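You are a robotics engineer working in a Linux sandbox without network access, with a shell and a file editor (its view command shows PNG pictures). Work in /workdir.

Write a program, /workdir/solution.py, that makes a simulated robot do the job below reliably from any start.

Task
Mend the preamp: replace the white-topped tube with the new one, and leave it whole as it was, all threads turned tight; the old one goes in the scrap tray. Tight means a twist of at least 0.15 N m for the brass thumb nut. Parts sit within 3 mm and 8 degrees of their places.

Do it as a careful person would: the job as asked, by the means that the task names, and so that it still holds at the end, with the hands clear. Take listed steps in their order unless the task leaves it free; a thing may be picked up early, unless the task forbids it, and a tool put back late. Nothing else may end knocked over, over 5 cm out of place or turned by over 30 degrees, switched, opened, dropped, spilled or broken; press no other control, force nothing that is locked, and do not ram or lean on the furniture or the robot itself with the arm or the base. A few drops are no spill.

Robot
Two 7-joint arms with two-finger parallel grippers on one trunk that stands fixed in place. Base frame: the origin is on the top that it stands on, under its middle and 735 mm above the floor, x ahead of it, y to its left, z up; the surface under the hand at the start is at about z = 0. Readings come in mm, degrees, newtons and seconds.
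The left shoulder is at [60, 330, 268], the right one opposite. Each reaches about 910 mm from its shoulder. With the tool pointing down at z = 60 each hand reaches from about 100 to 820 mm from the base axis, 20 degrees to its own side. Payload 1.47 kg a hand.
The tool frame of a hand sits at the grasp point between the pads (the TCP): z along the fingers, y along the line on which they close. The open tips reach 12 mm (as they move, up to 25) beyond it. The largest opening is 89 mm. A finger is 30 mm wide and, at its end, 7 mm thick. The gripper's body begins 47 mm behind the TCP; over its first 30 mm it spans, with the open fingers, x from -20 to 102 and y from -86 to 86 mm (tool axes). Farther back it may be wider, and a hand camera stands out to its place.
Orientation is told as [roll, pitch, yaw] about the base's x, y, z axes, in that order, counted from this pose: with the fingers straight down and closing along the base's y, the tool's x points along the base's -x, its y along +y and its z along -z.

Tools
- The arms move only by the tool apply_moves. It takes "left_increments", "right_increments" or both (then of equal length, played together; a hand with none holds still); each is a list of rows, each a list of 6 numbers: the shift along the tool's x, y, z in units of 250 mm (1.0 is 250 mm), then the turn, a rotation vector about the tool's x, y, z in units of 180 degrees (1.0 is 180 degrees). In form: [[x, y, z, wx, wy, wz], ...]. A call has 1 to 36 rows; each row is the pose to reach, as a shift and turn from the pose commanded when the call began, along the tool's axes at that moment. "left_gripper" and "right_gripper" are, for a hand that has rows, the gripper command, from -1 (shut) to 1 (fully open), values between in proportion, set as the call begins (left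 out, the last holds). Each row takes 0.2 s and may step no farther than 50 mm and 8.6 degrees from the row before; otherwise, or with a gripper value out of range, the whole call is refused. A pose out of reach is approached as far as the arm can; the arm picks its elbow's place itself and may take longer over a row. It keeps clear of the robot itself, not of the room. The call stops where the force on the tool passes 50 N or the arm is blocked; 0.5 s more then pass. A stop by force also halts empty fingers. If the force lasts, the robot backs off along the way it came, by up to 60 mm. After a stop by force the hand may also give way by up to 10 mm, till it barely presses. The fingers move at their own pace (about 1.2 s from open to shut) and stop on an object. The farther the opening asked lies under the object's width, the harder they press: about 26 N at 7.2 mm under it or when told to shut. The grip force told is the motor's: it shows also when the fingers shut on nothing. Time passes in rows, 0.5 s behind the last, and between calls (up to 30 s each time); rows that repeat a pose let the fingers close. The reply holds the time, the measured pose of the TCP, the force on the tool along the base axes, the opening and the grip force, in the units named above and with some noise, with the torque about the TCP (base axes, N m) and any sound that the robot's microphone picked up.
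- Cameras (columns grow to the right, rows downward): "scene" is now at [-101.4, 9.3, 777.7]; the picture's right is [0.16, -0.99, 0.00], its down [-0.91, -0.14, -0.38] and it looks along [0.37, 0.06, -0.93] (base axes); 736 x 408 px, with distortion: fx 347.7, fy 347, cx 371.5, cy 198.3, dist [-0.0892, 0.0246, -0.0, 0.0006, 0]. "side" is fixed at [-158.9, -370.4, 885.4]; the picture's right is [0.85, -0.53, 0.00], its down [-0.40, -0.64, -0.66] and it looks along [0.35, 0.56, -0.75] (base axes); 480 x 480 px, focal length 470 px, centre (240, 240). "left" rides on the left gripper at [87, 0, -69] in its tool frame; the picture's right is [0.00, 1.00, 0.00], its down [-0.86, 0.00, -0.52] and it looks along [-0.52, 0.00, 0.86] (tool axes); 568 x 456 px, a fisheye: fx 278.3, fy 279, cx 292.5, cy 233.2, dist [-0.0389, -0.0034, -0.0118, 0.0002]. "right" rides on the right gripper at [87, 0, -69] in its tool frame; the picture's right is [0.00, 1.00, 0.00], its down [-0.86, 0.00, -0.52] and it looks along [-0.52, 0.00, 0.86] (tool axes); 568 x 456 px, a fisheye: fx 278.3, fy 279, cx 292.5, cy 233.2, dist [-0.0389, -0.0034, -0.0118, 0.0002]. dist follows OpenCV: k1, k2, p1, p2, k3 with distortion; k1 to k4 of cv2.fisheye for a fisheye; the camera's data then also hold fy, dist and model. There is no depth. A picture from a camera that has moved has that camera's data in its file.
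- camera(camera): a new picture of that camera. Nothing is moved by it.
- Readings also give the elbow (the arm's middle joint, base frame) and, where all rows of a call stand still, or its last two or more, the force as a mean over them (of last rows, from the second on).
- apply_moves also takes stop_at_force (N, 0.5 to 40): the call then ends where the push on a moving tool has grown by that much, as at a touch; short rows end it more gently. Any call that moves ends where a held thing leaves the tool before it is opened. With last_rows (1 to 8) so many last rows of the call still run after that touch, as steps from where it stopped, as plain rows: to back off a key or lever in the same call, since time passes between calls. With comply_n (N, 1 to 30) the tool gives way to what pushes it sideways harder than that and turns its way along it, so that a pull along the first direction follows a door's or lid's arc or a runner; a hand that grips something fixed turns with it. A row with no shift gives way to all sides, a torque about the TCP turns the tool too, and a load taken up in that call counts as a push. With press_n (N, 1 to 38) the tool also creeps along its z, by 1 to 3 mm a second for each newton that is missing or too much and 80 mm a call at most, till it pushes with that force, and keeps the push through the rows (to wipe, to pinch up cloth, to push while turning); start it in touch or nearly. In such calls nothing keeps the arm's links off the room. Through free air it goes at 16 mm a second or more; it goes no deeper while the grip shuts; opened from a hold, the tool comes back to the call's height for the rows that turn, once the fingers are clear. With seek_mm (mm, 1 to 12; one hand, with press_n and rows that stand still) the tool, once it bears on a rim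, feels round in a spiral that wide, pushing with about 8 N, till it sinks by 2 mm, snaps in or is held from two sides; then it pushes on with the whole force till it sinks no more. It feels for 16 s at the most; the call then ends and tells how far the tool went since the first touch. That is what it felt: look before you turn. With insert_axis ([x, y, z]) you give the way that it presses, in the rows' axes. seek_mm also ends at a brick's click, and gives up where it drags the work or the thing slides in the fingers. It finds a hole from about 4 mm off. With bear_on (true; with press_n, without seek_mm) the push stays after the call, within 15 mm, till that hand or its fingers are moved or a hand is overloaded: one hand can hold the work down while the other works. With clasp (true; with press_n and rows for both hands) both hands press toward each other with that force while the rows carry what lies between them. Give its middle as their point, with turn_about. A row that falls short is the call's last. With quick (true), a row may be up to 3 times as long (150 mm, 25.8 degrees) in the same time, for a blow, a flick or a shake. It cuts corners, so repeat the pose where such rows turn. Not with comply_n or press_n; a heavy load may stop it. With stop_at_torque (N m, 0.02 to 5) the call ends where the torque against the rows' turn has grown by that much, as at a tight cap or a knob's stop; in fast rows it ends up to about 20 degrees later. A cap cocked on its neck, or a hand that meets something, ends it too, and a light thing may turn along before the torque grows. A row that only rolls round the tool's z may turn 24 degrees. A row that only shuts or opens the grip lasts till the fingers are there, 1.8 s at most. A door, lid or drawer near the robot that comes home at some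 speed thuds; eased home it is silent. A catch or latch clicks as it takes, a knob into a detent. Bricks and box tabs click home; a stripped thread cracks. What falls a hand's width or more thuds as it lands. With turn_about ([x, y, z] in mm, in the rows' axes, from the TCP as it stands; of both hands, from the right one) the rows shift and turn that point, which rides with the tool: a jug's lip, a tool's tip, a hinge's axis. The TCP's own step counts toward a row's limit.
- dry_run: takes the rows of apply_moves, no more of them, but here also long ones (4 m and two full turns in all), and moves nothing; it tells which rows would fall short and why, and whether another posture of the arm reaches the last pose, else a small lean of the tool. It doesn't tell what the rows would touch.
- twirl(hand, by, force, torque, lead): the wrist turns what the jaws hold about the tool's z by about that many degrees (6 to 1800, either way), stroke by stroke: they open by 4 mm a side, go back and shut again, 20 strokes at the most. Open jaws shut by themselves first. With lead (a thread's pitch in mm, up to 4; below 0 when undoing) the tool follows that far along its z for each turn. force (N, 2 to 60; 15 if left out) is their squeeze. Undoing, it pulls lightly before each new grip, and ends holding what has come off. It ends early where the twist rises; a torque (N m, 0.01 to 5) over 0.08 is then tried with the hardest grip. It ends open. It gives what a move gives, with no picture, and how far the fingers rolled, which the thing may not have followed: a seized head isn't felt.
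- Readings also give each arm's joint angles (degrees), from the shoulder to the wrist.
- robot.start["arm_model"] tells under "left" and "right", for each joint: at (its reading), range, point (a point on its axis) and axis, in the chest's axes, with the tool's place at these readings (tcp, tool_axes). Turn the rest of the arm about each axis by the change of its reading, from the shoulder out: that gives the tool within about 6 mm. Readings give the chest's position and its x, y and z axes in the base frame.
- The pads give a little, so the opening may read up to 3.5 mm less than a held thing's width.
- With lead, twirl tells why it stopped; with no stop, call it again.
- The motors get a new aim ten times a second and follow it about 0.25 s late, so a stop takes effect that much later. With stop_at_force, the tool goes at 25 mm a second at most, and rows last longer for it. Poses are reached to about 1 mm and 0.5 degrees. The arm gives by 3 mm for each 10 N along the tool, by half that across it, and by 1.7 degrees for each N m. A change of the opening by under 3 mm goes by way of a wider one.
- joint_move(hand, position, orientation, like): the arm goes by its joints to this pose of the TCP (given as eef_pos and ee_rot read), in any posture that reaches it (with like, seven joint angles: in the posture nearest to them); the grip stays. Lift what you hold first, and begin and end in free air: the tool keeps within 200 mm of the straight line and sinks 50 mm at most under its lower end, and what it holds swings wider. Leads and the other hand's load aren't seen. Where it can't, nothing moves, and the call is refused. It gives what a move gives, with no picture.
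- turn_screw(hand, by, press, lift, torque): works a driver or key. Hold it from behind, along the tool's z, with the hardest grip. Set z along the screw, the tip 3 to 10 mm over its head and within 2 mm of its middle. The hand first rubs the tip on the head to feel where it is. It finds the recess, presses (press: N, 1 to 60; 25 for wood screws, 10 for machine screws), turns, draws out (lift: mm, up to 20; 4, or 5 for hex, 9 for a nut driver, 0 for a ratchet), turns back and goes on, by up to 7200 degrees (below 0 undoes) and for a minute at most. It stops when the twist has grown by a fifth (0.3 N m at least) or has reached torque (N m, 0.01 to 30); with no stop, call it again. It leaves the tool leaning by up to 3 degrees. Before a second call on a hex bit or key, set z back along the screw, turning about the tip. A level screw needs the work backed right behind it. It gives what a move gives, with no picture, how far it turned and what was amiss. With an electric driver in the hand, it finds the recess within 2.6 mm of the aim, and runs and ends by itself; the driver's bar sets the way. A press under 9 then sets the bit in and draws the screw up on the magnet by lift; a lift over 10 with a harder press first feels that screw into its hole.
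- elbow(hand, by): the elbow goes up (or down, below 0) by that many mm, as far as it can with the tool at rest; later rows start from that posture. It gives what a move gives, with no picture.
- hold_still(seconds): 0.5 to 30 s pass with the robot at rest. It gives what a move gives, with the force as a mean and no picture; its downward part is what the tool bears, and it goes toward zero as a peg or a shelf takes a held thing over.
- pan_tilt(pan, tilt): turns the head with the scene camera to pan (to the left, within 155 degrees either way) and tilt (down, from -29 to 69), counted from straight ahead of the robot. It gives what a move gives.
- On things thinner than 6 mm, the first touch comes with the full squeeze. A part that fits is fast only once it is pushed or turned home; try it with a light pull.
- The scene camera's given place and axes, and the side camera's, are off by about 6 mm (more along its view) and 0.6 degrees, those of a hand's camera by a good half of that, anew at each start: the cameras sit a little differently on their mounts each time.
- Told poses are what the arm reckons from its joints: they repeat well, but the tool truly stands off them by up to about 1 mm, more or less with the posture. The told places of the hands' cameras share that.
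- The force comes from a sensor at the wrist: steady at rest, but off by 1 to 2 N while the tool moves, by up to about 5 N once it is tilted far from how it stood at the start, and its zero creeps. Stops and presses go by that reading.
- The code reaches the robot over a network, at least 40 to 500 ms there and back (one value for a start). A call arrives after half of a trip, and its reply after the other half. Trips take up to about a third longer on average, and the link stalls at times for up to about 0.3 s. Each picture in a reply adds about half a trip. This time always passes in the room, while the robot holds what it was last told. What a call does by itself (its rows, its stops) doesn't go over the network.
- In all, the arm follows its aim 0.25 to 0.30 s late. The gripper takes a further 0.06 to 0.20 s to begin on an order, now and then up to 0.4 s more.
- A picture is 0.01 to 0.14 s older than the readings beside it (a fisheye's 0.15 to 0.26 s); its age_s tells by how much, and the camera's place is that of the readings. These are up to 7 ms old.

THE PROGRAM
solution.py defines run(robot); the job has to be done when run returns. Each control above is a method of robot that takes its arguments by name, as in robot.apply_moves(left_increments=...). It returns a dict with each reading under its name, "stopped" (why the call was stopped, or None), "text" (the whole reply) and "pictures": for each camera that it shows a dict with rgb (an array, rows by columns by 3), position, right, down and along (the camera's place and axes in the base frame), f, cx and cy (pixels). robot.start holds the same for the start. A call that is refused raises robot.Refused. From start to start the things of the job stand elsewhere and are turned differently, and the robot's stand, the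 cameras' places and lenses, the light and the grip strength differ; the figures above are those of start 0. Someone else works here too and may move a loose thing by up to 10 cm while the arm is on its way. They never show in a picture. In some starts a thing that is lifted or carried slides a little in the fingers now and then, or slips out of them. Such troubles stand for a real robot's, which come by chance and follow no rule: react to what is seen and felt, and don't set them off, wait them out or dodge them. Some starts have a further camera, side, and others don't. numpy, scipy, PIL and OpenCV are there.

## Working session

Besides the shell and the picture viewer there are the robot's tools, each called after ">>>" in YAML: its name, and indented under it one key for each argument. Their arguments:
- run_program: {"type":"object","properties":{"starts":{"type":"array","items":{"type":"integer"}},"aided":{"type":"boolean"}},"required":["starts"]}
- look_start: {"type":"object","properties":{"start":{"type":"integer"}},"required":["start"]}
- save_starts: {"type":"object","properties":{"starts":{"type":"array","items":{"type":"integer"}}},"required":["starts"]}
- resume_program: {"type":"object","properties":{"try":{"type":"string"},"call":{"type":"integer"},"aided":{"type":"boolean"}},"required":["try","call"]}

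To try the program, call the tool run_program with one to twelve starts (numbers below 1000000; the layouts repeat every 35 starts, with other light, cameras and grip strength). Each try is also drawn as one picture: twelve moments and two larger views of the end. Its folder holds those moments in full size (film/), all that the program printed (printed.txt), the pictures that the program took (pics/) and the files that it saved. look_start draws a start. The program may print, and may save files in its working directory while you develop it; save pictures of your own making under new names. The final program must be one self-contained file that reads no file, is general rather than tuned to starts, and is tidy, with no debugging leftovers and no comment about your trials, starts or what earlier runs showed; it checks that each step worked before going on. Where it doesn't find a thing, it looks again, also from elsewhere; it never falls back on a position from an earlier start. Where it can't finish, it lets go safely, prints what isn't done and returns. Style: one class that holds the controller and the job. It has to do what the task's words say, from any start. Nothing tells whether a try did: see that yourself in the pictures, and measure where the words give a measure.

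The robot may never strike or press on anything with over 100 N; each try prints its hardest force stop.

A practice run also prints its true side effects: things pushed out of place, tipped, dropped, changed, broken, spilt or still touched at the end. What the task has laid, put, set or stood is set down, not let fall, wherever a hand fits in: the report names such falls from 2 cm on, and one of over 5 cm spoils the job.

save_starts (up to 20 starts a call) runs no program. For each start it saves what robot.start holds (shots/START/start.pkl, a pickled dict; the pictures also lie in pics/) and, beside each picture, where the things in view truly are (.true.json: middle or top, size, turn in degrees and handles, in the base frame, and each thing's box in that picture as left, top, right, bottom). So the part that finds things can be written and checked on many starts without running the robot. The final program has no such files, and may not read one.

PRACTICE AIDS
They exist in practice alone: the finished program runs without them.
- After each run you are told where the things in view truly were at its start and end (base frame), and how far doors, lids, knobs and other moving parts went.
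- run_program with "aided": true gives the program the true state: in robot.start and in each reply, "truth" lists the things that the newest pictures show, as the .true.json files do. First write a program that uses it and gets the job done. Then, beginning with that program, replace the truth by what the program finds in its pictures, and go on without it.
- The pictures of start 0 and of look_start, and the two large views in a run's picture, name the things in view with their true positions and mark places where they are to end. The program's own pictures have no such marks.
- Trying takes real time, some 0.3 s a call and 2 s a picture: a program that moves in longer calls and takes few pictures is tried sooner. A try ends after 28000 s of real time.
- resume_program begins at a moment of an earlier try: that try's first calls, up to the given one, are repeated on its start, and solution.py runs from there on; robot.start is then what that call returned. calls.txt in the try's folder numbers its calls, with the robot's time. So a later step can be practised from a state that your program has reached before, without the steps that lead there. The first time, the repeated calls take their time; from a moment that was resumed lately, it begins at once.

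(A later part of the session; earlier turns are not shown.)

```bash
cd /workdir && cat src/c_job.py | sed -n '418,800p'; cat src/debug.py; cat build.py
```

```text
    def hand_for(self, name, point):
        far = np.linalg.norm((point - self.models["right"].point[0])[:2]) > 620
        return "left" if far and "tube" in name else "right"

    # ------------------------------------------------------------------------------ carrying

    def spots_on_mat(self, name):
        """Where a thing may wait on the free end of the mat, its own place first."""
        others = (grid(np.arange(-20, 81, 20), [-215, -198]) if name == "cage" else
                  grid(np.arange(40, 101, 15), np.arange(-220, -129, 15))).reshape(-1, 2)
        spots = sorted([WAITING[name], *others], key=lambda spot: np.hypot(*(spot - np.array(WAITING[name]))))
        return placed(self.board, np.c_[spots, np.full(len(spots), MAT)])

    def drops(self, name, tool, load, spots, hand=None):
        """Workable poses that stand a load, upright with the tool like this, on one of the spots."""
        points = load @ tool.T
        foot = np.r_[points[:, :2].mean(0), points[:, 2].min()]
        turns = [0] if name == "cage" else np.arange(-180, 180, 15)
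        opening, without = 75 if name == "cage" else 42, [name, "tray"] if name == "old tube" else [name]
        rate = 0.1 if "tube" in name and np.ptp(points[:, 2]) < TUBE_LENGTH / 2 else 0.01
        return chain.from_iterable(
            self.workable([pose(spot - turned(UP, turn) @ foot, turned(UP, turn) @ tool, opening, rate * abs(turn))
                           for turn in turns], without, load=load, hand=hand) for spot in spots)

    def set_aside(self):
        """Stands what the hand holds on the mat."""
        self.move(raised(self.aim, np.clip(CAGE_TOP + 110 - self.aim.position[2], 0, 20)), pace=10)
        name, tool = self.held.name, self.held.upright if "tube" in self.held.name else self.aim.tool
        self.put(self.approach(self.drops(name, tool, self.held.points, self.spots_on_mat(name))))

    def put(self, goal):
        name = self.held.name
        if not -11 < self.touch_down(goal) < 14:
            raise RuntimeError(f"the {name} didn't meet the ground where it should")
        points = self.aim.position + self.held.points @ self.aim.tool.T
        self.last_seen[name] = (points.min(0) + points.max(0)) / 2
        self.loose[name] = block((0, 0, 0), *np.c_[points.min(0), points.max(0)], 12 * (name != "cage"))
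        self.release()

    def take_tube(self, name, tube, grasp, righting=np.eye(3)):
        """Sees that a tube is still under the hand, and lifts it; righting is the turn to give it later."""
        _, score = fit_tube([self.look()], tube, (2, 2, 0), self.solids(name, "tray"))
        if score < 0.12:
            raise RuntimeError(f"the {name} isn't where it was")
        self.sink_to(grasp)
        self.shut_on(name, 27)
        self.lift(name, tube_shape(tube.centre, tube.axis))
        self.held.upright = righting @ grasp.tool

    def carrying_grasps(self, name, tube, spots, hand, righting):
        shape = tube_shape(tube.centre, tube.axis)
        grasps = [grasp for grasp in tube_grasps(tube) if (righting @ grasp.tool)[2, 2] < -0.45]
        for grasp in self.workable(grasps, [name], hand=hand):
            load = (shape - grasp.position) @ grasp.tool
            if any(self.drops(name, righting @ grasp.tool, load, spots[:4], hand)):
                yield grasp

    def fetch_tube(self, name, tube, spots):
        """Lifts a tube so that it can be stood on one of the spots, or else be laid there."""
        rightings = [(0, aligning(tube.axis, UP))]
        if tube.axis[2] < 1:
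            way = bearing(tube.axis)
            rightings.append((14, turned(UP, LYING_WAY - way) @ aligning(tube.axis, heading(way))))
        plans = []
        for extra, righting in rightings:
            for hand in HANDS[:1 if name in self.fitted else 2]:
                if best := next(self.carrying_grasps(name, tube, spots, hand, righting), None):
                    plans.append((best.cost + extra + 2 * (hand != self.hand), hand, righting))
        for _, hand, righting in sorted(plans, key=lambda plan: plan[0]):
            self.use(hand)
            if grasp := self.go_over(self.carrying_grasps(name, tube, spots, hand, righting)):
                return self.take_tube(name, tube, grasp, righting)
        raise RuntimeError(f"neither hand can get at the {name}")

    # ------------------------------------------------------------------------------ the steps

    def survey(self):
        self.preamp, score = caged_preamp(self.first_looks)
        self.board = self.preamp
        if score < 0.4:
            for hand in HANDS:
                self.use(hand)
                self.first_looks += [self.look(), self.look("scene")]
            raise RuntimeError("the preamp doesn't show")
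        views = []
        for hand in ("left", "right"):
            self.use(hand)
            overview = self.overview()
            self.calibrate(overview)
            views += overview
        solids = self.solids()
        self.board, _ = fit_place(lambda places, gap: outline_score(
            views, places, BOARD, MAT, greyness, gap, solids), self.preamp, (8, 8, 2))
        self.spot("tray", views, self.board, 700)
        self.spot("new tube", views, self.board, 520)
        if "tray" not in self.loose:
            self.find("tray")

    def ready_tube(self):
        """Gets the new tube to stand on the free end of the mat, and returns it."""
        name = "new tube"
        for _ in range(4):
            tube, spots = self.find(name, 90), self.spots_on_mat(name)
            if tube.axis[2] == 1 and np.linalg.norm((spots - tube.centre)[:, :2], axis=1).min() < 15:
                if "cage" not in self.fitted or np.linalg.norm((spots[0] - tube.centre)[:2]) < 25:
                    return tube
            self.fetch_tube(name, tube, spots)
            self.set_aside()
        raise RuntimeError("the new tube won't stay standing")

    def sight_nut_on_stud(self, name, v, turn):
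        """A nut's top as seen from both ends of a stroke, and the yaw at which the stroke begins.

        A stroke is half a turn, on the side that keeps the hand's camera off the left arm.
        """
        self.use("right")
        guess = self.on_preamp(v, CAGE_TOP + NUT_HEIGHT + 3)
        middle = bearing(guess - self.models["right"].point[0]) - 230
        views = []
        for yaw in (middle - turn / 2, middle + turn / 2):
            self.approach([pose(guess + UP * 55, downward(yaw), 45)], 0)
            views.append(self.look())
        top, score = fit_nut(views, guess, (12, 12, 6))
        if score < 0.35:
            self.check_preamp(self.overview())
            raise RuntimeError(f"the {name} isn't on its stud")
        return top, middle + turn / 2

    def grip_nut_on_stud(self, name, v, turn):
        """Shuts the hand on a nut for a stroke, and tells the height of the nut's top."""
        top, yaw = self.sight_nut_on_stud(name, v, turn)
        grasp = pose(top + UP * (NUT_HOLD - NUT_HEIGHT + 0.5), downward(yaw))
        self.move(raised(grasp, 30))
        self.sink_to(grasp)
        self.shut_on(name, 24)
        return top[2]

    def regrip(self, name, angle):
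        self.grip(34)
        self.twist(angle)
        idle = self.reading("moment")[2]
        self.shut_on(name, 24)
        return idle

    def remove_nut(self, name):
        if name not in self.fitted:
            self.take_nut(name)
            return self.set_aside()
        top = self.grip_nut_on_stud(name, self.fitted[name], -180)
        for stroke in range(4 * THREAD_TURNS):
            self.twist(-180, PITCH)
            if (stroke + 1) / 2 * PITCH + top - CAGE_TOP - NUT_HEIGHT > THREAD_TURNS * PITCH:
                if self.comes_loose(5):
                    self.lift(name, self.nut_points())
                    return self.set_aside()
            self.regrip(name, 180)
        raise RuntimeError(f"the {name} doesn't come off")

    def nut_points(self):
        """The outline of a nut that the fingers hold from above."""
        return self.measured().position + [0, 0, -NUT_HOLD] + np.vstack(
            [NUT_RADIUS * heading(np.arange(0, 360, 45)) + UP * z for z in (0, NUT_HEIGHT)])

    def take_nut(self, name):
        nut = self.find(name)
        grasp = self.approach(self.workable(
            [pose(nut.centre + UP * (NUT_HOLD - NUT_HEIGHT), downward(yaw), 40) for yaw in range(0, 360, 15)],
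            [name]))
        top, score = fit_nut([self.look()], nut.centre, (3, 3, 0))
        if score < 0.3:
            raise RuntimeError(f"the {name} isn't where it was")
        self.sink_to(shifted(grasp, (top - nut.centre) / 2))
        self.shut_on(name, 24)
        self.lift(name, self.nut_points())

    def take_cage(self, place, top):
        grasp = self.approach([pose((*place[:2], top - CAGE_HEIGHT + CAGE_HOLD), downward(place[2] - 90), 78)])
        view = self.look()
        if cage_score([view], [place], 2, top)[0] < 0.2:
            raise RuntimeError("the cage isn't where it was")
        self.sink_to(grasp)
        self.shut_on("cage", 56)
        self.lift("cage", placed(place, shell(*CAGE, (top - CAGE_HEIGHT, top), spacing=14)))
        self.move(raised(grasp, CAGE_HEIGHT + 35), pace=20)

    def take_loose_cage(self):
        cage = self.find("cage")
        self.take_cage(cage.place, cage.centre[2])

    def remove_cage(self):
        if "cage" in self.fitted:
            self.check_preamp(self.inspect(self.on_preamp(0, CAGE_TOP + 2), 120, FROM_ABOVE))
            self.take_cage(self.preamp, CAGE_TOP)
        elif "cage" not in self.loose:
            self.take_loose_cage()
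        if self.held:
            self.set_aside()

    def fitted_tube(self, v):
        return Record(centre=self.on_preamp(v, CHASSIS + 1 + TUBE_LENGTH / 2), axis=UP)

    def inspect_open_preamp(self):
        views = self.inspect(self.on_preamp(0, STUD_TOP), 90, FROM_ABOVE)
        self.check_preamp(views)
        return views

    def scrap_tube(self):
        name = "old tube"
        if name in self.fitted:
            views = self.inspect_open_preamp()
            white = {v: whiteness(views, self.fitted_tube(v)) for v in (-SOCKET_V, SOCKET_V)}
            if not np.ptp(list(white.values())) > 0.15:
                raise RuntimeError("neither tube's top is plainly white")
            self.socket = max(white, key=white.get)
            self.fitted.update({name: self.socket, "other tube": -self.socket})
            tube = self.fitted_tube(self.socket)
        else:
            tube = self.find(name, 90)
            if beside(self.find("tray").solid, tube.centre) < -5:
                return
        self.fetch_tube(name, tube, self.spots_in_tray())
        for _ in range(3):
            expected = self.last_seen["tray"]
            goal = self.approach(self.drops(name, self.held.upright, self.held.points, self.spots_in_tray()))
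            tray = self.spot("tray", [self.look()], expected, 160)
            if tray is None:
                self.set_aside()
                raise RuntimeError("the tray isn't where it was")
            if np.linalg.norm(tray.centre - expected) < 8:
                break
        self.put(goal)
        tube = self.spot(name, self.inspect(self.last_seen[name], 120, without=[name, "tray"]),
                         self.last_seen[name], 110)
        if tube and beside(self.loose["tray"], tube.centre) > -5:
            raise RuntimeError("the old tube is beside the tray")

    def spots_in_tray(self):
        tray = self.loose["tray"]
        spots = grid([-30, -15, 0, 15, 30], [0], [TRAY_FLOOR - tray.middle[2]]).reshape(-1, 3)
        return tray.middle + spots[np.argsort(np.abs(spots[:, 0]))] @ tray.axes.T

    def fit_tube(self):
        if "new tube" not in self.fitted:
            self.insert_tube()
        for _ in range(4):
            views, tube = self.inspect_open_preamp(), self.fitted_tube(self.socket)
            solids = self.solids("new tube")
            tube.centre, score = fit_tube(views, tube, (2, 2, 0), solids)
            mark = mark_bearing(views, tube, solids)
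            if score < 0.1 or mark is None:
                raise RuntimeError("the new tube doesn't show in its socket")
            askew = wrapped(mark - self.preamp[2] - 180)
            if abs(askew) < 4:
                return
            self.sink_to(self.approach(
                [pose(self.on_preamp(self.socket, CHASSIS + 1 + TUBE_HOLD), downward(self.preamp[2] + askew - 90), 42)]))
            self.shut_on("new tube", 27)
            self.twist(askew, pace=3, stop_at_torque=0.15)
            self.release()
        raise RuntimeError("the new tube sits askew")

    def insert_tube(self):
        name = "new tube"
        tube = self.ready_tube()
        solids = self.solids(name)
        mark = mark_bearing(tube.views, tube, solids)
        if mark is None:
            mark = mark_bearing(self.inspect(tube.centre, 45, without=[name]), tube, solids)
        if mark is None:
            raise RuntimeError("the new tube's red mark doesn't show")
        hold = tube.centre + UP * (TUBE_HOLD - TUBE_LENGTH / 2)
        grasp = self.approach(self.workable(
            [pose(hold, downward(mark - 180 + turn), 45, cost) for turn, cost in FITTING_TURNS], [name]))
        self.take_tube(name, tube, grasp)
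        seat = self.on_preamp(self.socket, CHASSIS + 1 + TUBE_HOLD)
        goal = pose(seat, turned(UP, self.preamp[2] + 180 - mark) @ grasp.tool, 27)
        self.approach([goal], 100)
        if self.feel_into(goal, 20, 3) > 8 or self.comes_loose(3):
            raise RuntimeError("the new tube's pins don't go in")
        self.fitted[name] = self.socket
        self.release()

    def fit_cage(self):
        if "cage" not in self.fitted:
            self.take_loose_cage()
            goal = pose(self.on_preamp(0, CHASSIS + CAGE_HOLD), downward(self.preamp[2] - 90))
            self.approach([goal], CAGE_HEIGHT + 35)
            hand, view = self.measured(), self.look()
            top = hand.position[2] - CAGE_HOLD + CAGE_HEIGHT
            place, score = climb(lambda places: hole_score([view], places, top),
                                 (*hand.position[:2], self.preamp[2]), (2, 10, 0), 3, 10)
            if score > 0.2:
                goal = shifted(goal, np.r_[hand.position[:2] - place[:2], 0])
                self.move(raised(goal, CAGE_HEIGHT + 35))
            if self.feel_into(goal, 8, 9) < 9:  # Lifted a little, it hangs square again.
                goal = pose(np.r_[self.aim.position[:2], goal.position[2]], goal.tool)
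                self.follow(raised(goal, 6), pace=2)
            if self.feel_into(goal, 8, 30) > 5:
                self.move(raised(goal, CAGE_HEIGHT + 35), pace=10)
                raise RuntimeError("the cage doesn't go over the tubes and its studs")
            self.fitted["cage"] = 0
            self.release()
        self.check_preamp(self.inspect(self.on_preamp(0, CAGE_TOP + 2), 120, FROM_ABOVE))

    def fit_nut(self, name, v):
        if name not in self.fitted:
            self.take_nut(name)
            seat = self.on_preamp(v, CAGE_TOP + THREAD_TURNS * PITCH + NUT_HOLD)
            goal = self.approach([pose(seat, downward(self.preamp[2] - 180))], 40)
            if self.feel_into(goal, 5, 3) > 3:
                raise RuntimeError(f"the {name} doesn't go over its stud")
            self.fitted[name] = v
            self.release()
        self.grip_nut_on_stud(name, v, 180)
        start, idle = self.aim, [self.reading("moment")[2]]
        for _ in range(4 * THREAD_TURNS):
            if self.twist(180, PITCH, 15, stop_at_torque=0.12) and self.turn_tight(np.mean(idle)):
                break
            stroke = (turn_between(start.tool, self.aim.tool)[2] + 45) % 360 - 45
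            idle.append(self.regrip(name, -stroke))
        else:
            raise RuntimeError(f"the {name} doesn't get tight")
        self.release()
        top, _ = self.sight_nut_on_stud(name, v, -180)
        if top[2] > CAGE_TOP + NUT_HEIGHT + 2.5:
            self.remove_nut(name)
            raise RuntimeError(f"the {name} got tight before it was down")

    def turn_tight(self, idle):
        """Turns on in small steps till the nut holds against the twist asked for."""
        for _ in range(12):
            twists = [self.reading("moment")[2]]
            for _ in range(3):
                self.play(np.zeros((1, 6)))
                twists.append(self.reading("moment")[2])
            twist = np.mean(twists) - idle
            if twist > TIGHT:
                return True
            if twist < 0.05:
                return False
            self.twist(np.clip((TIGHT + 0.03 - twist) / 0.0125, 2, 6), pace=2)
        return False


def run(robot):
    PreampRepair(robot).run()
import pickle,time,os
np.set_printoptions(precision=1,suppress=True,linewidth=220)
LOG=open('log.txt','w',buffering=1)
def log(*a): print(*a,file=LOG)
class Spy:
    def __init__(s,r): s.r=r;s.start=r.start;s.Refused=r.Refused;s.n=0;s.job=None;s.truth=None
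    def __getattr__(s,name):
        def f(**kw):
            s.n+=1
            try: rep=getattr(s.r,name)(**kw)
            except s.Refused as e: log(s.n,name,'REFUSED',e);raise
            h=kw.get('hand') or s.job.hand
            if rep.get('truth'): s.truth=rep['truth']
            if name=='dry_run':
                if 'fall short' in rep['text']: log(s.n,'dry',rep['text'][:230])
            elif name=='camera':
                j=s.job;p=dict(rep['pictures'][kw['camera']]);p['state']={k:v for k,v in j.readings.items() if k not in('pictures','text','arm_model','truth')};p['truth']=rep.get('truth');p['job']=state(j)
                pickle.dump(p,open(f'v{s.n:04d}.pkl','wb'));log(s.n,'PIC',kw['camera'])
            else:
                o={k.split('_',1)[-1] if 'gripper' in k else k:(round(v,2) if np.isscalar(v) and not isinstance(v,str) else len(v)) for k,v in kw.items() if k not in('position','orientation','hand','like')}
                n=o.pop(h+'_increments','J');snd=[l for l in rep['text'].split('\n') if 'heard' in l]
                log(s.n,f"t{rep['time']:.0f}",h[0],n,o or '',np.array(rep[h+'_eef_pos']),np.array(rep[h+'_ee_rot']).round(),'F',np.array(rep[h+'_force']),'Mz',rep[h+'_moment'][2],'w',rep[h+'_grip_width'],'q',np.round(rep[h+'_joint angles']).astype(int),('STOP '+rep['stopped'][:110]) if rep['stopped'] else '',*snd)
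            return rep
        return f
KEYS=('mounts','hand','aim','held','preamp','board','socket','fitted','loose','last_seen')
def state(j): return {k:getattr(j,k) for k in KEYS}
def brief(x):
    if isinstance(x,Record): return '{'+' '.join(f'{k}={np.round(v,2).tolist()}' for k,v in vars(x).items() if k in('centre','axis','score','place'))+'}'
    if isinstance(x,tuple): return ' '.join(map(brief,x))
    return str(x if x is None else np.round(x,2).tolist())
def traced(name):
    f=globals()[name]
    def g(*a,**k):
        traced.depth+=1
        try: r=f(*a,**k)
        finally: traced.depth-=1
        if traced.depth==0: log('   =',name,brief(r))
        return r
    globals()[name]=g
traced.depth=0
for _n in('climb','fit_nut','fit_tube','fit_place','spot_tube','spot_nut','spot_cage','spot_tray','whiteness','mark_bearing','caged_preamp'): traced(_n)
def run(robot):
    spy=Spy(robot);skip=[]
    if RESUME:
        saved=pickle.load(open(RESUME,'rb'));spy.start={**saved['start'],**robot.start,'pictures':{}};spy.n=saved['n'];skip=saved['done']
    job=spy.job=PreampRepair(spy)
    if RESUME: vars(job).update(saved['job'])
    done=list(skip);attempt=job.attempt
    def logged(words,step):
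        if words in skip: return True
        log('##',words,'after call',spy.n,time.strftime('%H:%M:%S'),'preamp',job.preamp)
        pickle.dump(dict(job=state(job),n=spy.n,done=done,start={k:v for k,v in spy.start.items() if k!='pictures'}),open(f's{spy.n:04d}.pkl','wb'))
        def told():
            try: step()
            except RuntimeError as e: log('!!',e);raise
        ok=attempt(words,told)
        if ok and words not in('draw back','let go') and not words.endswith(' down'): done.append(words)
        if spy.truth: log('   truth',[(t['name'][:9],*t.get('centre',t.get('top')),t.get('yaw'),t.get('tilt')) for t in spy.truth if 'shirt' not in t['name'] and 'leaf' not in t['name']].__repr__().replace('.0','').replace("'",''))
        return ok
    job.attempt=logged
    job.run()
import sys
parts=[open(f'/workdir/src/{n}.py').read().rstrip('\n')+'\n' for n in('a_head','a_robot','b_see','c_job')]
code='\n\n'.join(parts)
open('/workdir/job.py','w').write(code)
if len(sys.argv)>1 and sys.argv[1]=='clean': open('/workdir/solution.py','w').write(code)
elif len(sys.argv)>1: open('/workdir/solution.py','w').write(code+'\n\nRESUME=%r\n'%(sys.argv[2] if len(sys.argv)>2 else None)+open('/workdir/src/debug.py').read())
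```

```bash
cd /workdir && cat src/b_see.py; cat off.py exp.py; cat lg.sh lq.sh
```

```text
# ---------------------------------------------------------------------------------- pictures

def make_view(picture):
    """A picture as three tones (log light, log red over green, log green over blue)."""
    rgb = picture["rgb"].astype(np.float32)
    soft = np.log(cv2.GaussianBlur(rgb, (0, 0), 1.0) + 6)
    light = np.log(cv2.GaussianBlur(rgb, (0, 0), 0.6).mean(2) + 6)
    eye = np.array(picture["position"], float)
    axes = np.array([picture["right"], picture["down"], picture["along"]], float)
    return Record(tones=np.dstack([light, soft[..., 0] - soft[..., 1], soft[..., 1] - soft[..., 2]]),
                  eye=eye, axes=axes, told=(eye, axes), fisheye=picture.get("model") == "fisheye",
                  focal=np.array([picture["f"], picture.get("fy", picture["f"])], np.float32),
                  middle=np.array([picture["cx"], picture["cy"]], np.float32),
                  dist=[float(k) for k in picture.get("dist", [0] * 5)])


def remount(view, mount):
    """Corrects a hand camera's told place by its shift and turn on the mount."""
    view.eye = view.told[0] + view.tool @ mount[:3]
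    view.axes = view.told[1] @ turned(view.tool @ mount[3:], 1).T


def blank_hand(view, hand):
    """Blanks what a hand's camera shows of that hand, and the lens's dark border."""
    blank = np.ones(view.tones.shape[:2], np.uint8)
    cv2.circle(blank, view.middle.astype(int).tolist(), int(view.focal[0] * 1.01), 0, -1)
    fingers, body, _ = hand_shape(hand.opening)
    for part in fingers + body:
        pixels = project(view, hand.position + part @ hand.tool.T)
        cv2.fillConvexPoly(blank, cv2.convexHull(pixels.astype(np.int32)), 1)
    view.tones[cv2.dilate(blank, np.ones((9, 9), np.uint8)) > 0] = np.nan


def project(view, points):
    x, y, z = np.moveaxis(((points - view.eye) @ view.axes.T).astype(np.float32), -1, 0)
    k = view.dist
    if view.fisheye:
        r = np.hypot(x, y) + 1e-6
        angle = np.minimum(np.arctan2(r, z), 1.3)
        q = angle * angle
        scale = angle * (1 + q * (k[0] + q * (k[1] + q * (k[2] + q * k[3])))) / r
    else:
        z = np.maximum(z, 1)
        q = (x * x + y * y) / (z * z)
        scale = (1 + q * (k[0] + q * (k[1] + q * k[4]))) / z
    return np.stack([x * scale, y * scale], -1) * view.focal + view.middle


def sample(view, points):
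    """The tones that the view shows at points; NaN where it doesn't show them."""
    pixels = project(view, points).astype(np.float32)
    flat = pixels.reshape(-1, 2)
    padded = np.pad(flat, ((0, -len(flat) % 512), (0, 0))).reshape(-1, 512, 2)
    tones = cv2.remap(view.tones, padded, None, cv2.INTER_LINEAR, borderValue=(np.nan,) * 3)
    return tones.reshape(-1, 3)[:len(flat)].reshape(pixels.shape[:-1] + (3,))


def lightness(tones):
    return tones[..., 0]


def darkness(tones):
    return -tones[..., 0]


def greyness(tones):
    return -tones[..., 2]


def redness(tones):
    return np.clip((tones[..., 1] - tones[..., 2] - 0.3) / 0.6, 0, 1)


def brassiness(tones):
    """Yellow, or the glare that a nut's face throws back."""
    yellow, glare = (tones[..., 2] - tones[..., 1] - 0.3) / 0.35, (tones[..., 0] - 5.2) / 0.15
    return np.clip(np.maximum(yellow, glare), 0, 1)


def tint(tones):
    """Reddish above zero and greenish below; wood and grey come out alike."""
    return tones[..., 1] - 0.55 * tones[..., 2]


def brownness(view, tones):
    brown = np.clip((tint(tones) - view.cast) / 0.1, -0.5, 1)
    return brown * (tones[..., 1] < 0.6) * (tones[..., 0] < view.level)


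def mean_seen(values, prior):
    """The mean over the last axis of what was seen, drawn toward zero where that is little."""
    return np.nansum(values, -1) / (np.isfinite(values).sum(-1) + prior)


def outline_score(views, places, shape, z, look, gap, solids=(), wall=0):
    """How much more of a look there is just inside a rectangle than outside it, at each place.

    The edges that face the camera count only if a wall's height is given, and then at its foot.
    """
    own, outward = rim(shape, z, max(4 * gap, 6))
    tops = placed(places, own)
    normals, steps = placed(places, own + outward) - tops, []
    for view in views:
        facing = ((view.eye - tops) * normals).sum(-1) > 8
        points = tops - facing[..., None] * UP * wall
        step = look(sample(view, points - gap * normals)) - look(sample(view, points + gap * normals))
        unseen = hidden(solids, view.eye, points) | facing & (wall == 0)
        steps.append(np.where(unseen, np.nan, np.tanh(step / 0.3)))
    return mean_seen(np.concatenate(steps, -1), len(own) / 4)


def cage_score(views, places, gap, top):
    return outline_score(views, places, CAGE, top, darkness, gap, wall=CAGE_HEIGHT)


def hole_score(views, places, top):
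    """How well the stud holes show, bright or dark, in the even top of a cage at each place."""
    holes = placed(places, [[0, STUD_V, top], [0, -STUD_V, top]])[..., None, :]
    ring, terms = heading(np.arange(0, 360, 30.0)), []
    for view in views:
        inner, around = (lightness(sample(view, holes + ring * r)) for r in (2, 4.4))
        level = around.mean(-1, keepdims=True)
        terms.append(np.tanh(np.abs(inner - level) / 0.25) - np.tanh(np.abs(around - level) / 0.25))
    return mean_seen(np.stack(terms, -1).reshape(len(holes), -1), 3)


def preamp_score(views, places, gap, caged, solids):
    body = outline_score(views, places, BODY, CHASSIS, lightness, gap, solids)
    if caged:
        return (body + 2 * cage_score(views, places, gap, CAGE_TOP)) / 3
    return (2 * body + outline_score(views, places, TRANSFORMER, 76, darkness, gap)) / 3


def fit_place(score, place, span):
    """The place within a span of a given one that scores best, and its score."""
    step = 3 if span[0] < 50 else 5
    tries = place + grid(*[np.arange(-(s // step) * step, s + 1, step) for s in span]).reshape(-1, 3)
    values = np.concatenate([score(tries[i:i + 2000], step) for i in range(0, len(tries), 2000)])
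    return climb(lambda places: score(places, 1), tries[values.argmax()], np.array([0.8, 0.8, 0.7]) * step)


def nut_score(views, tops, gap, solids=()):
    """How well a nut's top face shows round each of these points."""
    ring, tops = heading(np.arange(0, 360, 15.0)), tops[:, None]
    terms = []
    for view in views:
        blur = max(gap, np.linalg.norm(view.eye - tops[0]) / 180)
        hub, face, edge, beyond = (sample(view, tops + ring * r)
                                   for r in (2.9, 5.5, NUT_RADIUS - blur, NUT_RADIUS + blur))
        step = 0.7 * (brassiness(edge) - brassiness(beyond)) + lightness(edge - beyond)
        term = (np.tanh(step) + 0.5 * np.tanh(2 * lightness(face - hub))
                + 0.5 * (brassiness(face) + brassiness(edge) - 1.5)) / 1.5
        terms.append(np.where(hidden(solids, view.eye, tops), np.nan, term))
    return mean_seen(np.concatenate(terms, -1), 4)


def fit_nut(views, top, span, solids=()):
    """The middle of a nut's top within a span of a given point, and its score."""
    top, _ = climb(lambda tops: nut_score(views, tops, 3, solids), top, span, 1, 6)
    return climb(lambda tops: nut_score(views, tops, 0.8, solids), top, np.minimum(span, 2.5), 6)


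def tube_evidence(view, centres, axes, gap, solids):
    """Sums and weights for each of a tube's features, for many poses of it."""
    sight = unit(view.eye - centres)
    end_on = (sight * axes).sum(-1)
    side_on = np.sqrt((1 - end_on ** 2).clip(1e-4))
    sight, axis, centre = sight[:, None], axes[:, None], centres[:, None]
    side = unit(np.cross(axis, sight))
    front = np.cross(side, axis)

    def at(along, radius=0.0, angle=0.0):
        along, angle = np.asarray(along)[..., None], np.radians(angle)[..., None]
        outward = side * np.sin(angle) + front * np.cos(angle)
        return centre + axis * (along - TUBE_LENGTH / 2) + radius * outward

    def edge(points, normals, signed=False):
        across = unit(normals) * gap
        along = np.cross(across, sight)
        d, e = (sample(view, points + way) - sample(view, points - way) for way in (across, along))
        size = [np.sqrt((x * x * np.float32([1, 2, 2])).sum(-1)) for x in (d, e)]
        return np.tanh((lightness(d) if signed else size[0]) / 0.25) - 0.7 * np.tanh(size[1] / 0.25)

    def ripple(points):
        return np.tanh(np.abs(np.diff(lightness(sample(view, points)))) / 0.3)

    flanks, fan, circle = np.repeat([90, -90], 4), np.arange(-75, 76, 25), np.arange(-150, 151, 30)
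    outward = np.sign(flanks)[:, None] * side
    bend, round_ = np.radians(fan)[:, None], np.radians(circle)[:, None]
    rising = np.cross(sight, side * np.cos(bend) - front * np.sin(bend))
    ball = np.cross(sight, side) * np.cos(round_) + side * np.sin(round_)
    dome = edge(at(DOME) + GLASS_RADIUS * ball, ball)
    wall = at(np.repeat([16, 24], 3), BASE_RADIUS, np.tile([-40, 0, 40], 2))
    gaudy = np.abs(sample(view, at([30, 40, 50, 60]))[..., 1] - view.cast - 0.1)
    free = ~hidden(solids, view.eye, at([18, 42, 62])).T
    features = [
        (edge(at(np.tile([33, 40, 47, 54], 2), GLASS_RADIUS, flanks), outward), side_on * free[1]),
        (edge(at(np.tile([13, 18, 23, 28], 2), BASE_RADIUS, flanks), outward), side_on * free[0]),
        (np.where((np.abs(circle) < 100) | (end_on[:, None] > 0.6), dome, np.nan), free[2]),
        (edge(at(BASE, 14.2, fan), rising, True), (2 * side_on).clip(0, 1) * free[0]),
        (edge(at(PINS, BASE_RADIUS, fan), -rising, True), side_on * free[0]),
        (brownness(view, sample(view, wall)), side_on ** 2 * free[0]),
        (ripple(at(62) + 8 * ball), free[2]),
        (ripple(at(5, 10, np.arange(-60, 61, 20))), ((0.6 - end_on) / 0.4).clip(0, 1) * free[0]),
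        (-np.clip((gaudy - 0.3) / 0.2, 0, 1), free[1])]
    nearness = (300 / np.linalg.norm(view.eye - centres, axis=-1)).clip(0, 1.5)
    return np.array([[np.nan_to_num(values).mean(-1) * weight * nearness for values, weight in features],
                     [np.isfinite(values).mean(-1) * weight * nearness for values, weight in features]])


def tube_score(views, centres, axes, gap, solids=()):
    """How well a tube shows in each of these poses."""
    total, weight = sum(tube_evidence(view, centres, axes, gap, solids) for view in views)
    return np.array([1, 1, 1, 1, 0.5, 1, 0.5, 0.5, 2]) @ (total / (weight + 0.6)) / 6.5


def fit_tube(views, tube, span, solids=()):
    """The centre of a tube of known axis within a span of the given one, and its score."""
    def score(gap):
        return lambda centres: tube_score(views, centres, np.tile(tube.axis, (len(centres), 1)), gap, solids)

    centre, _ = climb(score(2), tube.centre, span, 1, 3)
    return climb(score(1), centre, np.minimum(span, 1.5), 4)


def whiteness(views, tube):
    """How bright and even a tube's dome is: high for a white top and low for a mirror one."""
    values = []
    for view in views:
        dome = tube.centre + tube.axis * (DOME + 3 - TUBE_LENGTH / 2)
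        spots = grid(*[np.linspace(-6, 6, 7)] * 2).reshape(-1, 2) @ view.axes[:2]
        light = lightness(sample(view, dome + spots))
        values.append(light.mean() - view.level - 2 * light.std())
    return mean_seen(np.array(values), 1e-6)


def mark_bearing(views, tube, solids=()):
    """The way that the red mark on a standing tube's base faces, or None if it doesn't show."""
    angles = np.arange(0, 360, 1.5)
    outward = heading(angles) @ aligning(UP, tube.axis).T
    along = np.array([15, 18, 21, 24])[:, None, None] - TUBE_LENGTH / 2
    wall = tube.centre + tube.axis * along + BASE_RADIUS * outward
    votes = []
    for view in views:
        facing = outward @ unit(np.cross(np.cross(tube.axis, view.eye - tube.centre), tube.axis))
        red = np.nan_to_num(tint(sample(view, wall)) - view.cast) * ~hidden(solids, view.eye, wall)
        red = red.mean(0) * (facing > 0.25)
        if red.max() > 0.25:
            near = np.abs(wrapped(angles - angles[red.argmax()])) < 25
            share = (red - red.max() / 2).clip(0) * near * facing
            votes.append(unit(share @ heading(angles)) * red.max() * facing[red.argmax()] ** 2)
    return bearing(np.sum(votes, 0)) if votes else None


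def caged_preamp(views):
    """The place that looks most like two brass nuts on a dark cage, and how much it does."""
    plane = grid(np.arange(60, 560, 2), np.arange(-300, 600, 2), [CAGE_TOP + NUT_HEIGHT])[:, :, 0]
    radius = np.linalg.norm(grid(np.arange(-22, 23, 2), np.arange(-22, 23, 2)), axis=-1)
    core, ring = (m / m.sum() for m in (radius <= 10, (radius > 16) & (radius <= 22)))
    total = 0
    for view in views:
        tones = sample(view, plane)
        brass = np.nan_to_num(brassiness(tones))
        dark = np.nan_to_num(np.clip((view.level - 0.1 - lightness(tones)) / 0.3, 0, 1))
        spot = cv2.filter2D(brass, -1, core - ring) * cv2.filter2D(dark, -1, ring)
        total = total + np.sqrt(cv2.dilate(spot.clip(0), np.ones((7, 7), np.uint8)))
    total = cv2.GaussianBlur(total, (0, 0), 2)
    pairs = []
    for turn in range(-90, 90, 2):
        dx, dy, _ = heading(turn + 90.0) * STUD_V / 2
        both = np.minimum(*[cv2.warpAffine(total, np.array([[1, 0, s * dy], [0, 1, s * dx]]),
                                           total.shape[::-1]) for s in (1, -1)])
        pairs.append((np.r_[plane.reshape(-1, 3)[both.argmax(), :2], turn], both.max()))
    return max(pairs, key=lambda pair: pair[1])




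def patch(around, reach, spacing, z=0):
    """A square of points round a spot, as far as it lies over the table."""
    low, high = np.maximum(around[:2] - reach, (50, -450)), np.minimum(around[:2] + reach, (520, 750))
    return grid(*[np.arange(a, max(b, a + 1), spacing) for a, b in zip(low, high)], [z])[:, :, 0]


def free_of(solids, points, room):
    return np.min([distance(solid, points) for solid in solids], 0) > room


def spot_tray(views, around, reach):
    plane = patch(around, reach + 60, 3, TRAY_RIM / 2)
    red = mean_seen(np.stack([redness(sample(view, plane)) for view in views], -1), 0.01)
    red = cv2.morphologyEx(np.uint8(red > 0.45), cv2.MORPH_CLOSE, np.ones((5, 5), np.uint8))
    red = cv2.morphologyEx(red, cv2.MORPH_OPEN, np.ones((5, 5), np.uint8))
    count, labels = cv2.connectedComponents(red)
    fits = []
    for label in range(1, count):
        points = plane[labels == label][:, :2].astype(np.float32)
        middle, size, turn = cv2.minAreaRect(points)
        if 400 < len(points) < 2500:
            fits += [fit_place(lambda places, gap: outline_score(views, places, TRAY, TRAY_RIM, redness, gap + 1),
                               np.r_[middle, turn + quarter], (18, 18, 12)) for quarter in (0, 90)]
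    place, score = max(fits, key=lambda fit: fit[1], default=(None, 0))
    if score > 0.3:
        return Record(centre=np.r_[place[:2], TRAY_RIM], solid=block(place, *TRAY, (0, TRAY_RIM), 10))
    return None


def spot_cage(views, around, reach, turn, floor):
    fits = []
    for ground in (0, MAT):
        top, span = ground + CAGE_HEIGHT, (min(reach, 150),) * 2 + (min(reach / 4, 45),)
        outline = partial(cage_score, views, top=top)
        place, _ = fit_place(outline, np.r_[around[:2], turn], span)
        place, score = climb(lambda places: outline(places, 1.5) + hole_score(views, places, top),
                             place, (6, 12, 2), 4, 6)
        if floor(np.r_[place[:2], 0]) == ground and score > 0.65:
            fits.append(Record(centre=np.r_[place[:2], top], place=place, score=score,
                               solid=block(place, *CAGE, (ground, top))))
    return max(fits, key=lambda fit: fit.score, default=None)


def spot_nut(views, around, reach, floor, solids):
    tops = patch(around, reach, 2.5)
    tops[..., 2] = floor(tops) + NUT_HEIGHT
    brass = mean_seen(np.stack([brassiness(sample(view, tops)) for view in views], -1), 0.5)
    seeds = peaks(cv2.blur(brass, (7, 7)) * free_of(solids, tops, 6), 6)
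    fits = [fit_nut(views, tops.reshape(-1, 3)[seed], (8, 8, 0), solids) for seed in seeds]
    fits = [(top, score) for top, score in fits if score > 0.4 and free_of(solids, top, 6)]
    if fits:
        top, _ = max(fits, key=lambda fit: fit[1])
        return Record(centre=top, solid=post(top, 13, (top[2] - NUT_HEIGHT, top[2])))
    return None


def spot_tube(views, around, reach, floor, solids):
    """A tube that stands, leans or lies."""
    def resting(poses):
        """Centres and axes for rows of x, y, azimuth and tilt."""
        axes = leaning(poses[:, 2], poses[:, 3].clip(0, 92))
        centres = poses[:, :3] * [1, 1, 0]
        height = TUBE_LENGTH / 2 * axes[:, 2] + 6.5 * np.hypot(axes[:, 0], axes[:, 1])
        return centres + UP * (floor(centres - 25 * axes) + height.clip(14))[:, None], axes

    def score(poses, gap):
        centres, axes = resting(poses)
        return tube_score(views, centres, axes, gap, solids) * free_of(solids, centres, 6)

    def refined(start):
        span = np.array([4, 4, 10, 12]) * [1, 1, start[3] > 0, start[3] > 0]
        best, _ = climb(partial(score, gap=2.2), start, span, 2)
        best, value = climb(partial(score, gap=1.2), best, span * 0.4, 4)
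        return refined(best * [1, 1, 0, 0]) if start[3] > 0 and best[3] < 22 else (best, value)

    plane = patch(around, reach, 4)
    spots = plane.reshape(-1, 3)
    standing = np.c_[spots, np.zeros(len(spots))]
    values = np.concatenate([score(standing[i:i + 4000], 2.5) for i in range(0, len(spots), 4000)])
    seeds = [standing[i] for i in peaks(values.reshape(plane.shape[:2]), 3)]
    bases = plane + UP * (floor(plane) + 18)[..., None]
    brown = [np.where(hidden(solids, view.eye, bases), np.nan, brownness(view, sample(view, bases)))
             for view in views]
    brown = mean_seen(np.stack(brown, -1), 1)
    brown = cv2.GaussianBlur(brown, (0, 0), 1.5) - cv2.blur(brown.clip(0), (17, 17))
    brown *= free_of(solids, bases, 0)
    tilted = grid(*[np.arange(-8, 9, 4)] * 2, np.arange(0, 360, 15), [35, 55, 73, 91]).reshape(-1, 4)
    along = np.c_[leaning(tilted[:, 2], tilted[:, 3])[:, :2], np.zeros((len(tilted), 2))]
    tries = ([standing[i] + tilted + 17 * along for i in peaks(brown, 12)]
             + [seed + tilted - 15 * along for seed in seeds])
    tries = [(poses, score(poses, 3)) for poses in tries]
    seeds += [poses[values.argmax()] for poses, values in sorted(tries, key=lambda t: -t[1].max())[:3]]
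    best, value = max(map(refined, seeds), key=lambda fit: fit[1], default=(None, 0))
    if value < 0.22:
        return None
    (centre,), (axis,) = resting(best[None])
    tube = Record(centre=centre, axis=axis, score=value)
    tube.solid = tube_solid(tube)
    return tube
"offline helpers on top of job.py"
import pickle,glob,json,time,numpy as np,cv2
from job import *
np.set_printoptions(precision=2,suppress=True,linewidth=200)
class Fake:
    class Refused(Exception): pass
    def __init__(s,start): s.start=start
def fresh(s): return PreampRepair(Fake(pickle.load(open(f'/workdir/shots/{s%35}/start.pkl','rb'))))
def load(j,f,hand='right'):
    p=pickle.load(open(f,'rb'));j.readings.update(p['state']);v=j.view(hand,p);v.rgb=p['rgb'];v.truth=p.get('truth');v.hand=j.measured(hand) if hand in HANDS else None;return v
def truth(s):
    T={}
    for f in glob.glob(f'/workdir/shots/{s%35}/pics/*.true.json'):
        for t in json.load(open(f))['things']: T[(t['name'],str(t.get('centre',t.get('top'))))]=t
    return list(T.values())
def get(T,name): return [t for t in T if t['name']==name]
S12=[0,1,2,6,10,11,13,18,19,22,24,34]
def surveyed(s):
    j=fresh(s);j.preamp,_=caged_preamp(j.first_looks);j.hand='right'
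    V=[load(j,f'/workdir/runs/014_start{s}/R{k}.pkl') for k in range(5)];j.board=j.preamp;j.calibrate(V);j.board=j.preamp
    return j,V
def crop(v,P,lines=(),size=60,k=4,gain=1):
    u,w=project(v,np.array(P,float));M=np.array([[k,0,size*k/2-k*u],[0,k,size*k/2-k*w]],float)
    im=cv2.warpAffine(np.clip(v.rgb[:,:,::-1]*float(gain),0,255).astype(np.uint8),M,(int(size*k),int(size*k)),flags=cv2.INTER_CUBIC)
    for L in lines:
        for q in project(v,np.array(L,float).reshape(-1,3))@M[:,:2].T+M[:,2]:
            if np.isfinite(q).all() and abs(q).max()<1e4: cv2.circle(im,(int(round(q[0])),int(round(q[1]))),1,(0,255,0),-1)
    return im
def sheet(ims,cols,f='/workdir/v/m.png'):
    ims=list(ims)+[ims[0]*0]*(-len(ims)%cols)
    cv2.imwrite(f,np.vstack([np.hstack(ims[i:i+cols]) for i in range(0,len(ims),cols)]))

def vload(run,n,j=None):
    f=f'/workdir/runs/{run}/v{n:04d}.pkl'
    if j is None:
        j=PreampRepair(Fake({**pickle.load(open('/workdir/shots/0/start.pkl','rb')),'pictures':{}}));vars(j).update(pickle.load(open(f,'rb'))['job'])
    return j,load(j,f,j.hand)
def vlist(run,a,b): return [n for n in sorted(int(f[-8:-4]) for f in glob.glob(f'/workdir/runs/{run}/v*.pkl')) if a<=n<=b]
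import sys
code=open('/workdir/job.py').read()+'''
import pickle
np.set_printoptions(precision=2,suppress=True,linewidth=220)
def setup(robot,f):
    saved=pickle.load(open(f,'rb'))
    class P:
        start={**saved['start'],**robot.start,'pictures':{}};Refused=robot.Refused
        def __getattr__(s,n): return getattr(robot,n)
    j=PreampRepair(P());vars(j).update(saved['job']);j.aim=j.measured();return j
def st(j,tag='',names=('nut','cage','tube preamp')):
    r=j.readings;T=[(t['name'][-4:],*[int(x) for x in t['centre']],int(t['yaw'])) for t in r.get('truth',[]) if any(n in t['name'] for n in names) and t['centre'][2]>60]
    print(tag,'yaw',r['right_ee_rot'][2],'Mz',r['right_moment'][2],'w',r['right_grip_width'],'F',r['right_force'],str(T).replace("'",'').replace(', ',' '),'S' if r['stopped'] else '',*[l for l in r['text'].split('\\n') if 'heard' in l])
'''+sys.stdin.read()
open('/workdir/solution.py','w').write(code)
#!/bin/bash
# lg.sh RUN FROM TO : compact log lines between call numbers
awk -v a=$2 -v b=$3 '{if($1~/^[0-9]+$/)n=$1} n>=a&&n<=b' runs/$1/log.txt | grep -v ' PIC \|   truth' | sed 's/\[ */[/g; s/  */ /g; s/\. / /g; s/\.\]/]/g' | sed 's/ q \[.*\] \(STOP\|heard\|$\)/ \1/' | cut -c1-${4:-170}
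#!/bin/bash
# lq.sh RUN FROM TO : pose and joints only
awk -v a=$2 -v b=$3 '{if($1~/^[0-9]+$/)n=$1} n>=a&&n<=b' runs/$1/log.txt | grep -v ' PIC \|   truth' | grep -v '^[0-9]* t[0-9]* [rl] 1 ' | sed 's/\[ */[/g; s/  */ /g; s/\. / /g; s/\.\]/]/g; s/ F \[.*\] Mz.* q / q/; s/ t[0-9]* / /; s/\.[0-9]//g' | cut -c1-${4:-120}
```

```bash
cd /workdir && ls runs | tail -20; cat runs/025_start3/printed.txt | tail -30 | cut -c1-600; tail -12 runs/025_start3/calls.txt | cut -c1-300; nproc; free -g
```

```text
014_start13
014_start18
014_start19
014_start2
014_start22
014_start24
014_start34
014_start6
015_start0
016_start0
017_start0
018_start0
019_start0
020_start0
021_start11
021_start3
022_start3
023_start3
024_start3
025_start3
0.3 [245.  201.2 122.3] [ -0.1   0.  -90. ]
feel yaw -90.0 Mz 0.01 w 56.0 F [-0.9, -1.5, 0.8] [(cage 246 201 81 -90)] S
0.0 [245.5 201.1 122. ] [ -0.1   0.2 -90. ]
feel yaw -90.0 Mz 0.09 w 56.0 F [-1.5, -5.3, 6.1] [(cage 246 202 81 -90)] 
cage yaw -179.8 Mz 0.0 w 88.5 F [-0.5, -0.4, 0.2] [(cage 246 202 81 -90) (eamp 270 201 72 -90)] 
-0.2 [244.7 132.8 156.3] [ -0.5   0.6 179. ]
feel yaw 179.0 Mz 0.0 w 24.8 F [-0.3, -0.7, 0.8] [(cage 246 202 81 -90)] S
start yaw -71.9 Mz 0.0 w 23.2 F [-0.5, -0.2, 0.2] [(cage 246 202 81 -90) ( nut 245 133 135 -94) (eamp 270 201 72 -90)] 
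stop 12 -146.9 M -0.09 w 23.2 [-169] S| 
regrip -71.8 M 0.01 w 24.8 [-169] |  -74.4 M 0.11 w 24.8 [-172] |  -77.0 M 0.22 w 24.8 [-174] |  -80.4 M 0.25 w 24.8 [-174] |  -83.1 M 0.14 w 24.8 [-175] |  -86.3 M 0.18 w 24.8 [-175] |  -89.4 M 0.15 w 24.8 [-175] |  -92.3 M 0.11 w 24.8 [-175] |  -95.7 M 0.08 w 24.5 [-176] |  -98.8 M 0.01 w 24.5 [-176] |  -101.7 M -0.01 w 24.0 [-176] |  -104.7 M -0.06 w 23.5 [-175] |  -107.4 M 0.16 w 23.2 [-176] | hold -107.5 M 0.1 w 23.2 [-176] | open -107.5 M 0.0 w 34.5 [-176] | 
regrip -71.4 M 0.06 w 24.0 [-176] |  -74.0 M 0.25 w 24.0 [-178] |  -77.2 M 0.24 w 24.5 [-179] |  -80.1 M 0.27 w 24.8 [-179] |  -83.2 M 0.25 w 24.8 [-179] |  -86.4 M 0.21 w 24.8 [-180] |  -89.1 M 0.18 w 24.8 [-180] |  -92.2 M 0.12 w 24.8 [180] |  -95.5 M 0.13 w 24.8 [180] |  -98.5 M 0.1 w 24.8 [180] |  -101.5 M 0.05 w 24.5 [180] |  -104.7 M 0.03 w 24.0 [180] |  -107.8 M -0.06 w 23.5 [180] | hold -107.8 M -0.12 w 23.5 [180] | open -107.8 M 0.0 w 34.0 [180] | 
regrip -83.6 M 0.01 w 24.8 [180] |  -86.3 M 0.17 w 24.8 [180] |  -89.2 M 0.16 w 24.8 [179] |  -92.4 M 0.18 w 24.8 [179] |  -95.4 M 0.15 w 24.8 [179] |  -98.5 M 0.12 w 24.8 [179] |  -101.6 M 0.07 w 24.5 [179] |  -104.4 M 0.01 w 24.5 [179] |  -107.8 M -0.02 w 24.0 [179] |  -110.6 M -0.1 w 23.5 [179] |  -113.4 M 0.22 w 23.2 [179] |  -116.0 M 0.36 w 23.2 [179] | hold -116.3 M 0.22 w 23.2 [178] | open -116.9 M 0.0 w 33.5 [178] | 
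twirl -119.0 M -0.01 w 35.2 [174] S| ['fingers rolled: 1.0', 'stopped: the twist at the wrist rose to the torque asked for']
shut -119.0 M 0.01 w 23.2 [174] |  -121.2 M 0.42 w 23.5 [174] | 
622 1086.1 s apply_moves
623 1087.2 s apply_moves
624 1088.3 s apply_moves
625 1089.4 s apply_moves
626 1090.5 s apply_moves
627 1091.7 s apply_moves
628 1092.8 s apply_moves
629 1093.7 s apply_moves
630 1095.8 s apply_moves
631 1107.6 s twirl
632 1108.9 s apply_moves
633 1110.0 s apply_moves
2
               total        used        free      shared  buff/cache   available
Mem:               3           0           3           0           0           3
Swap:              0           0           0
```

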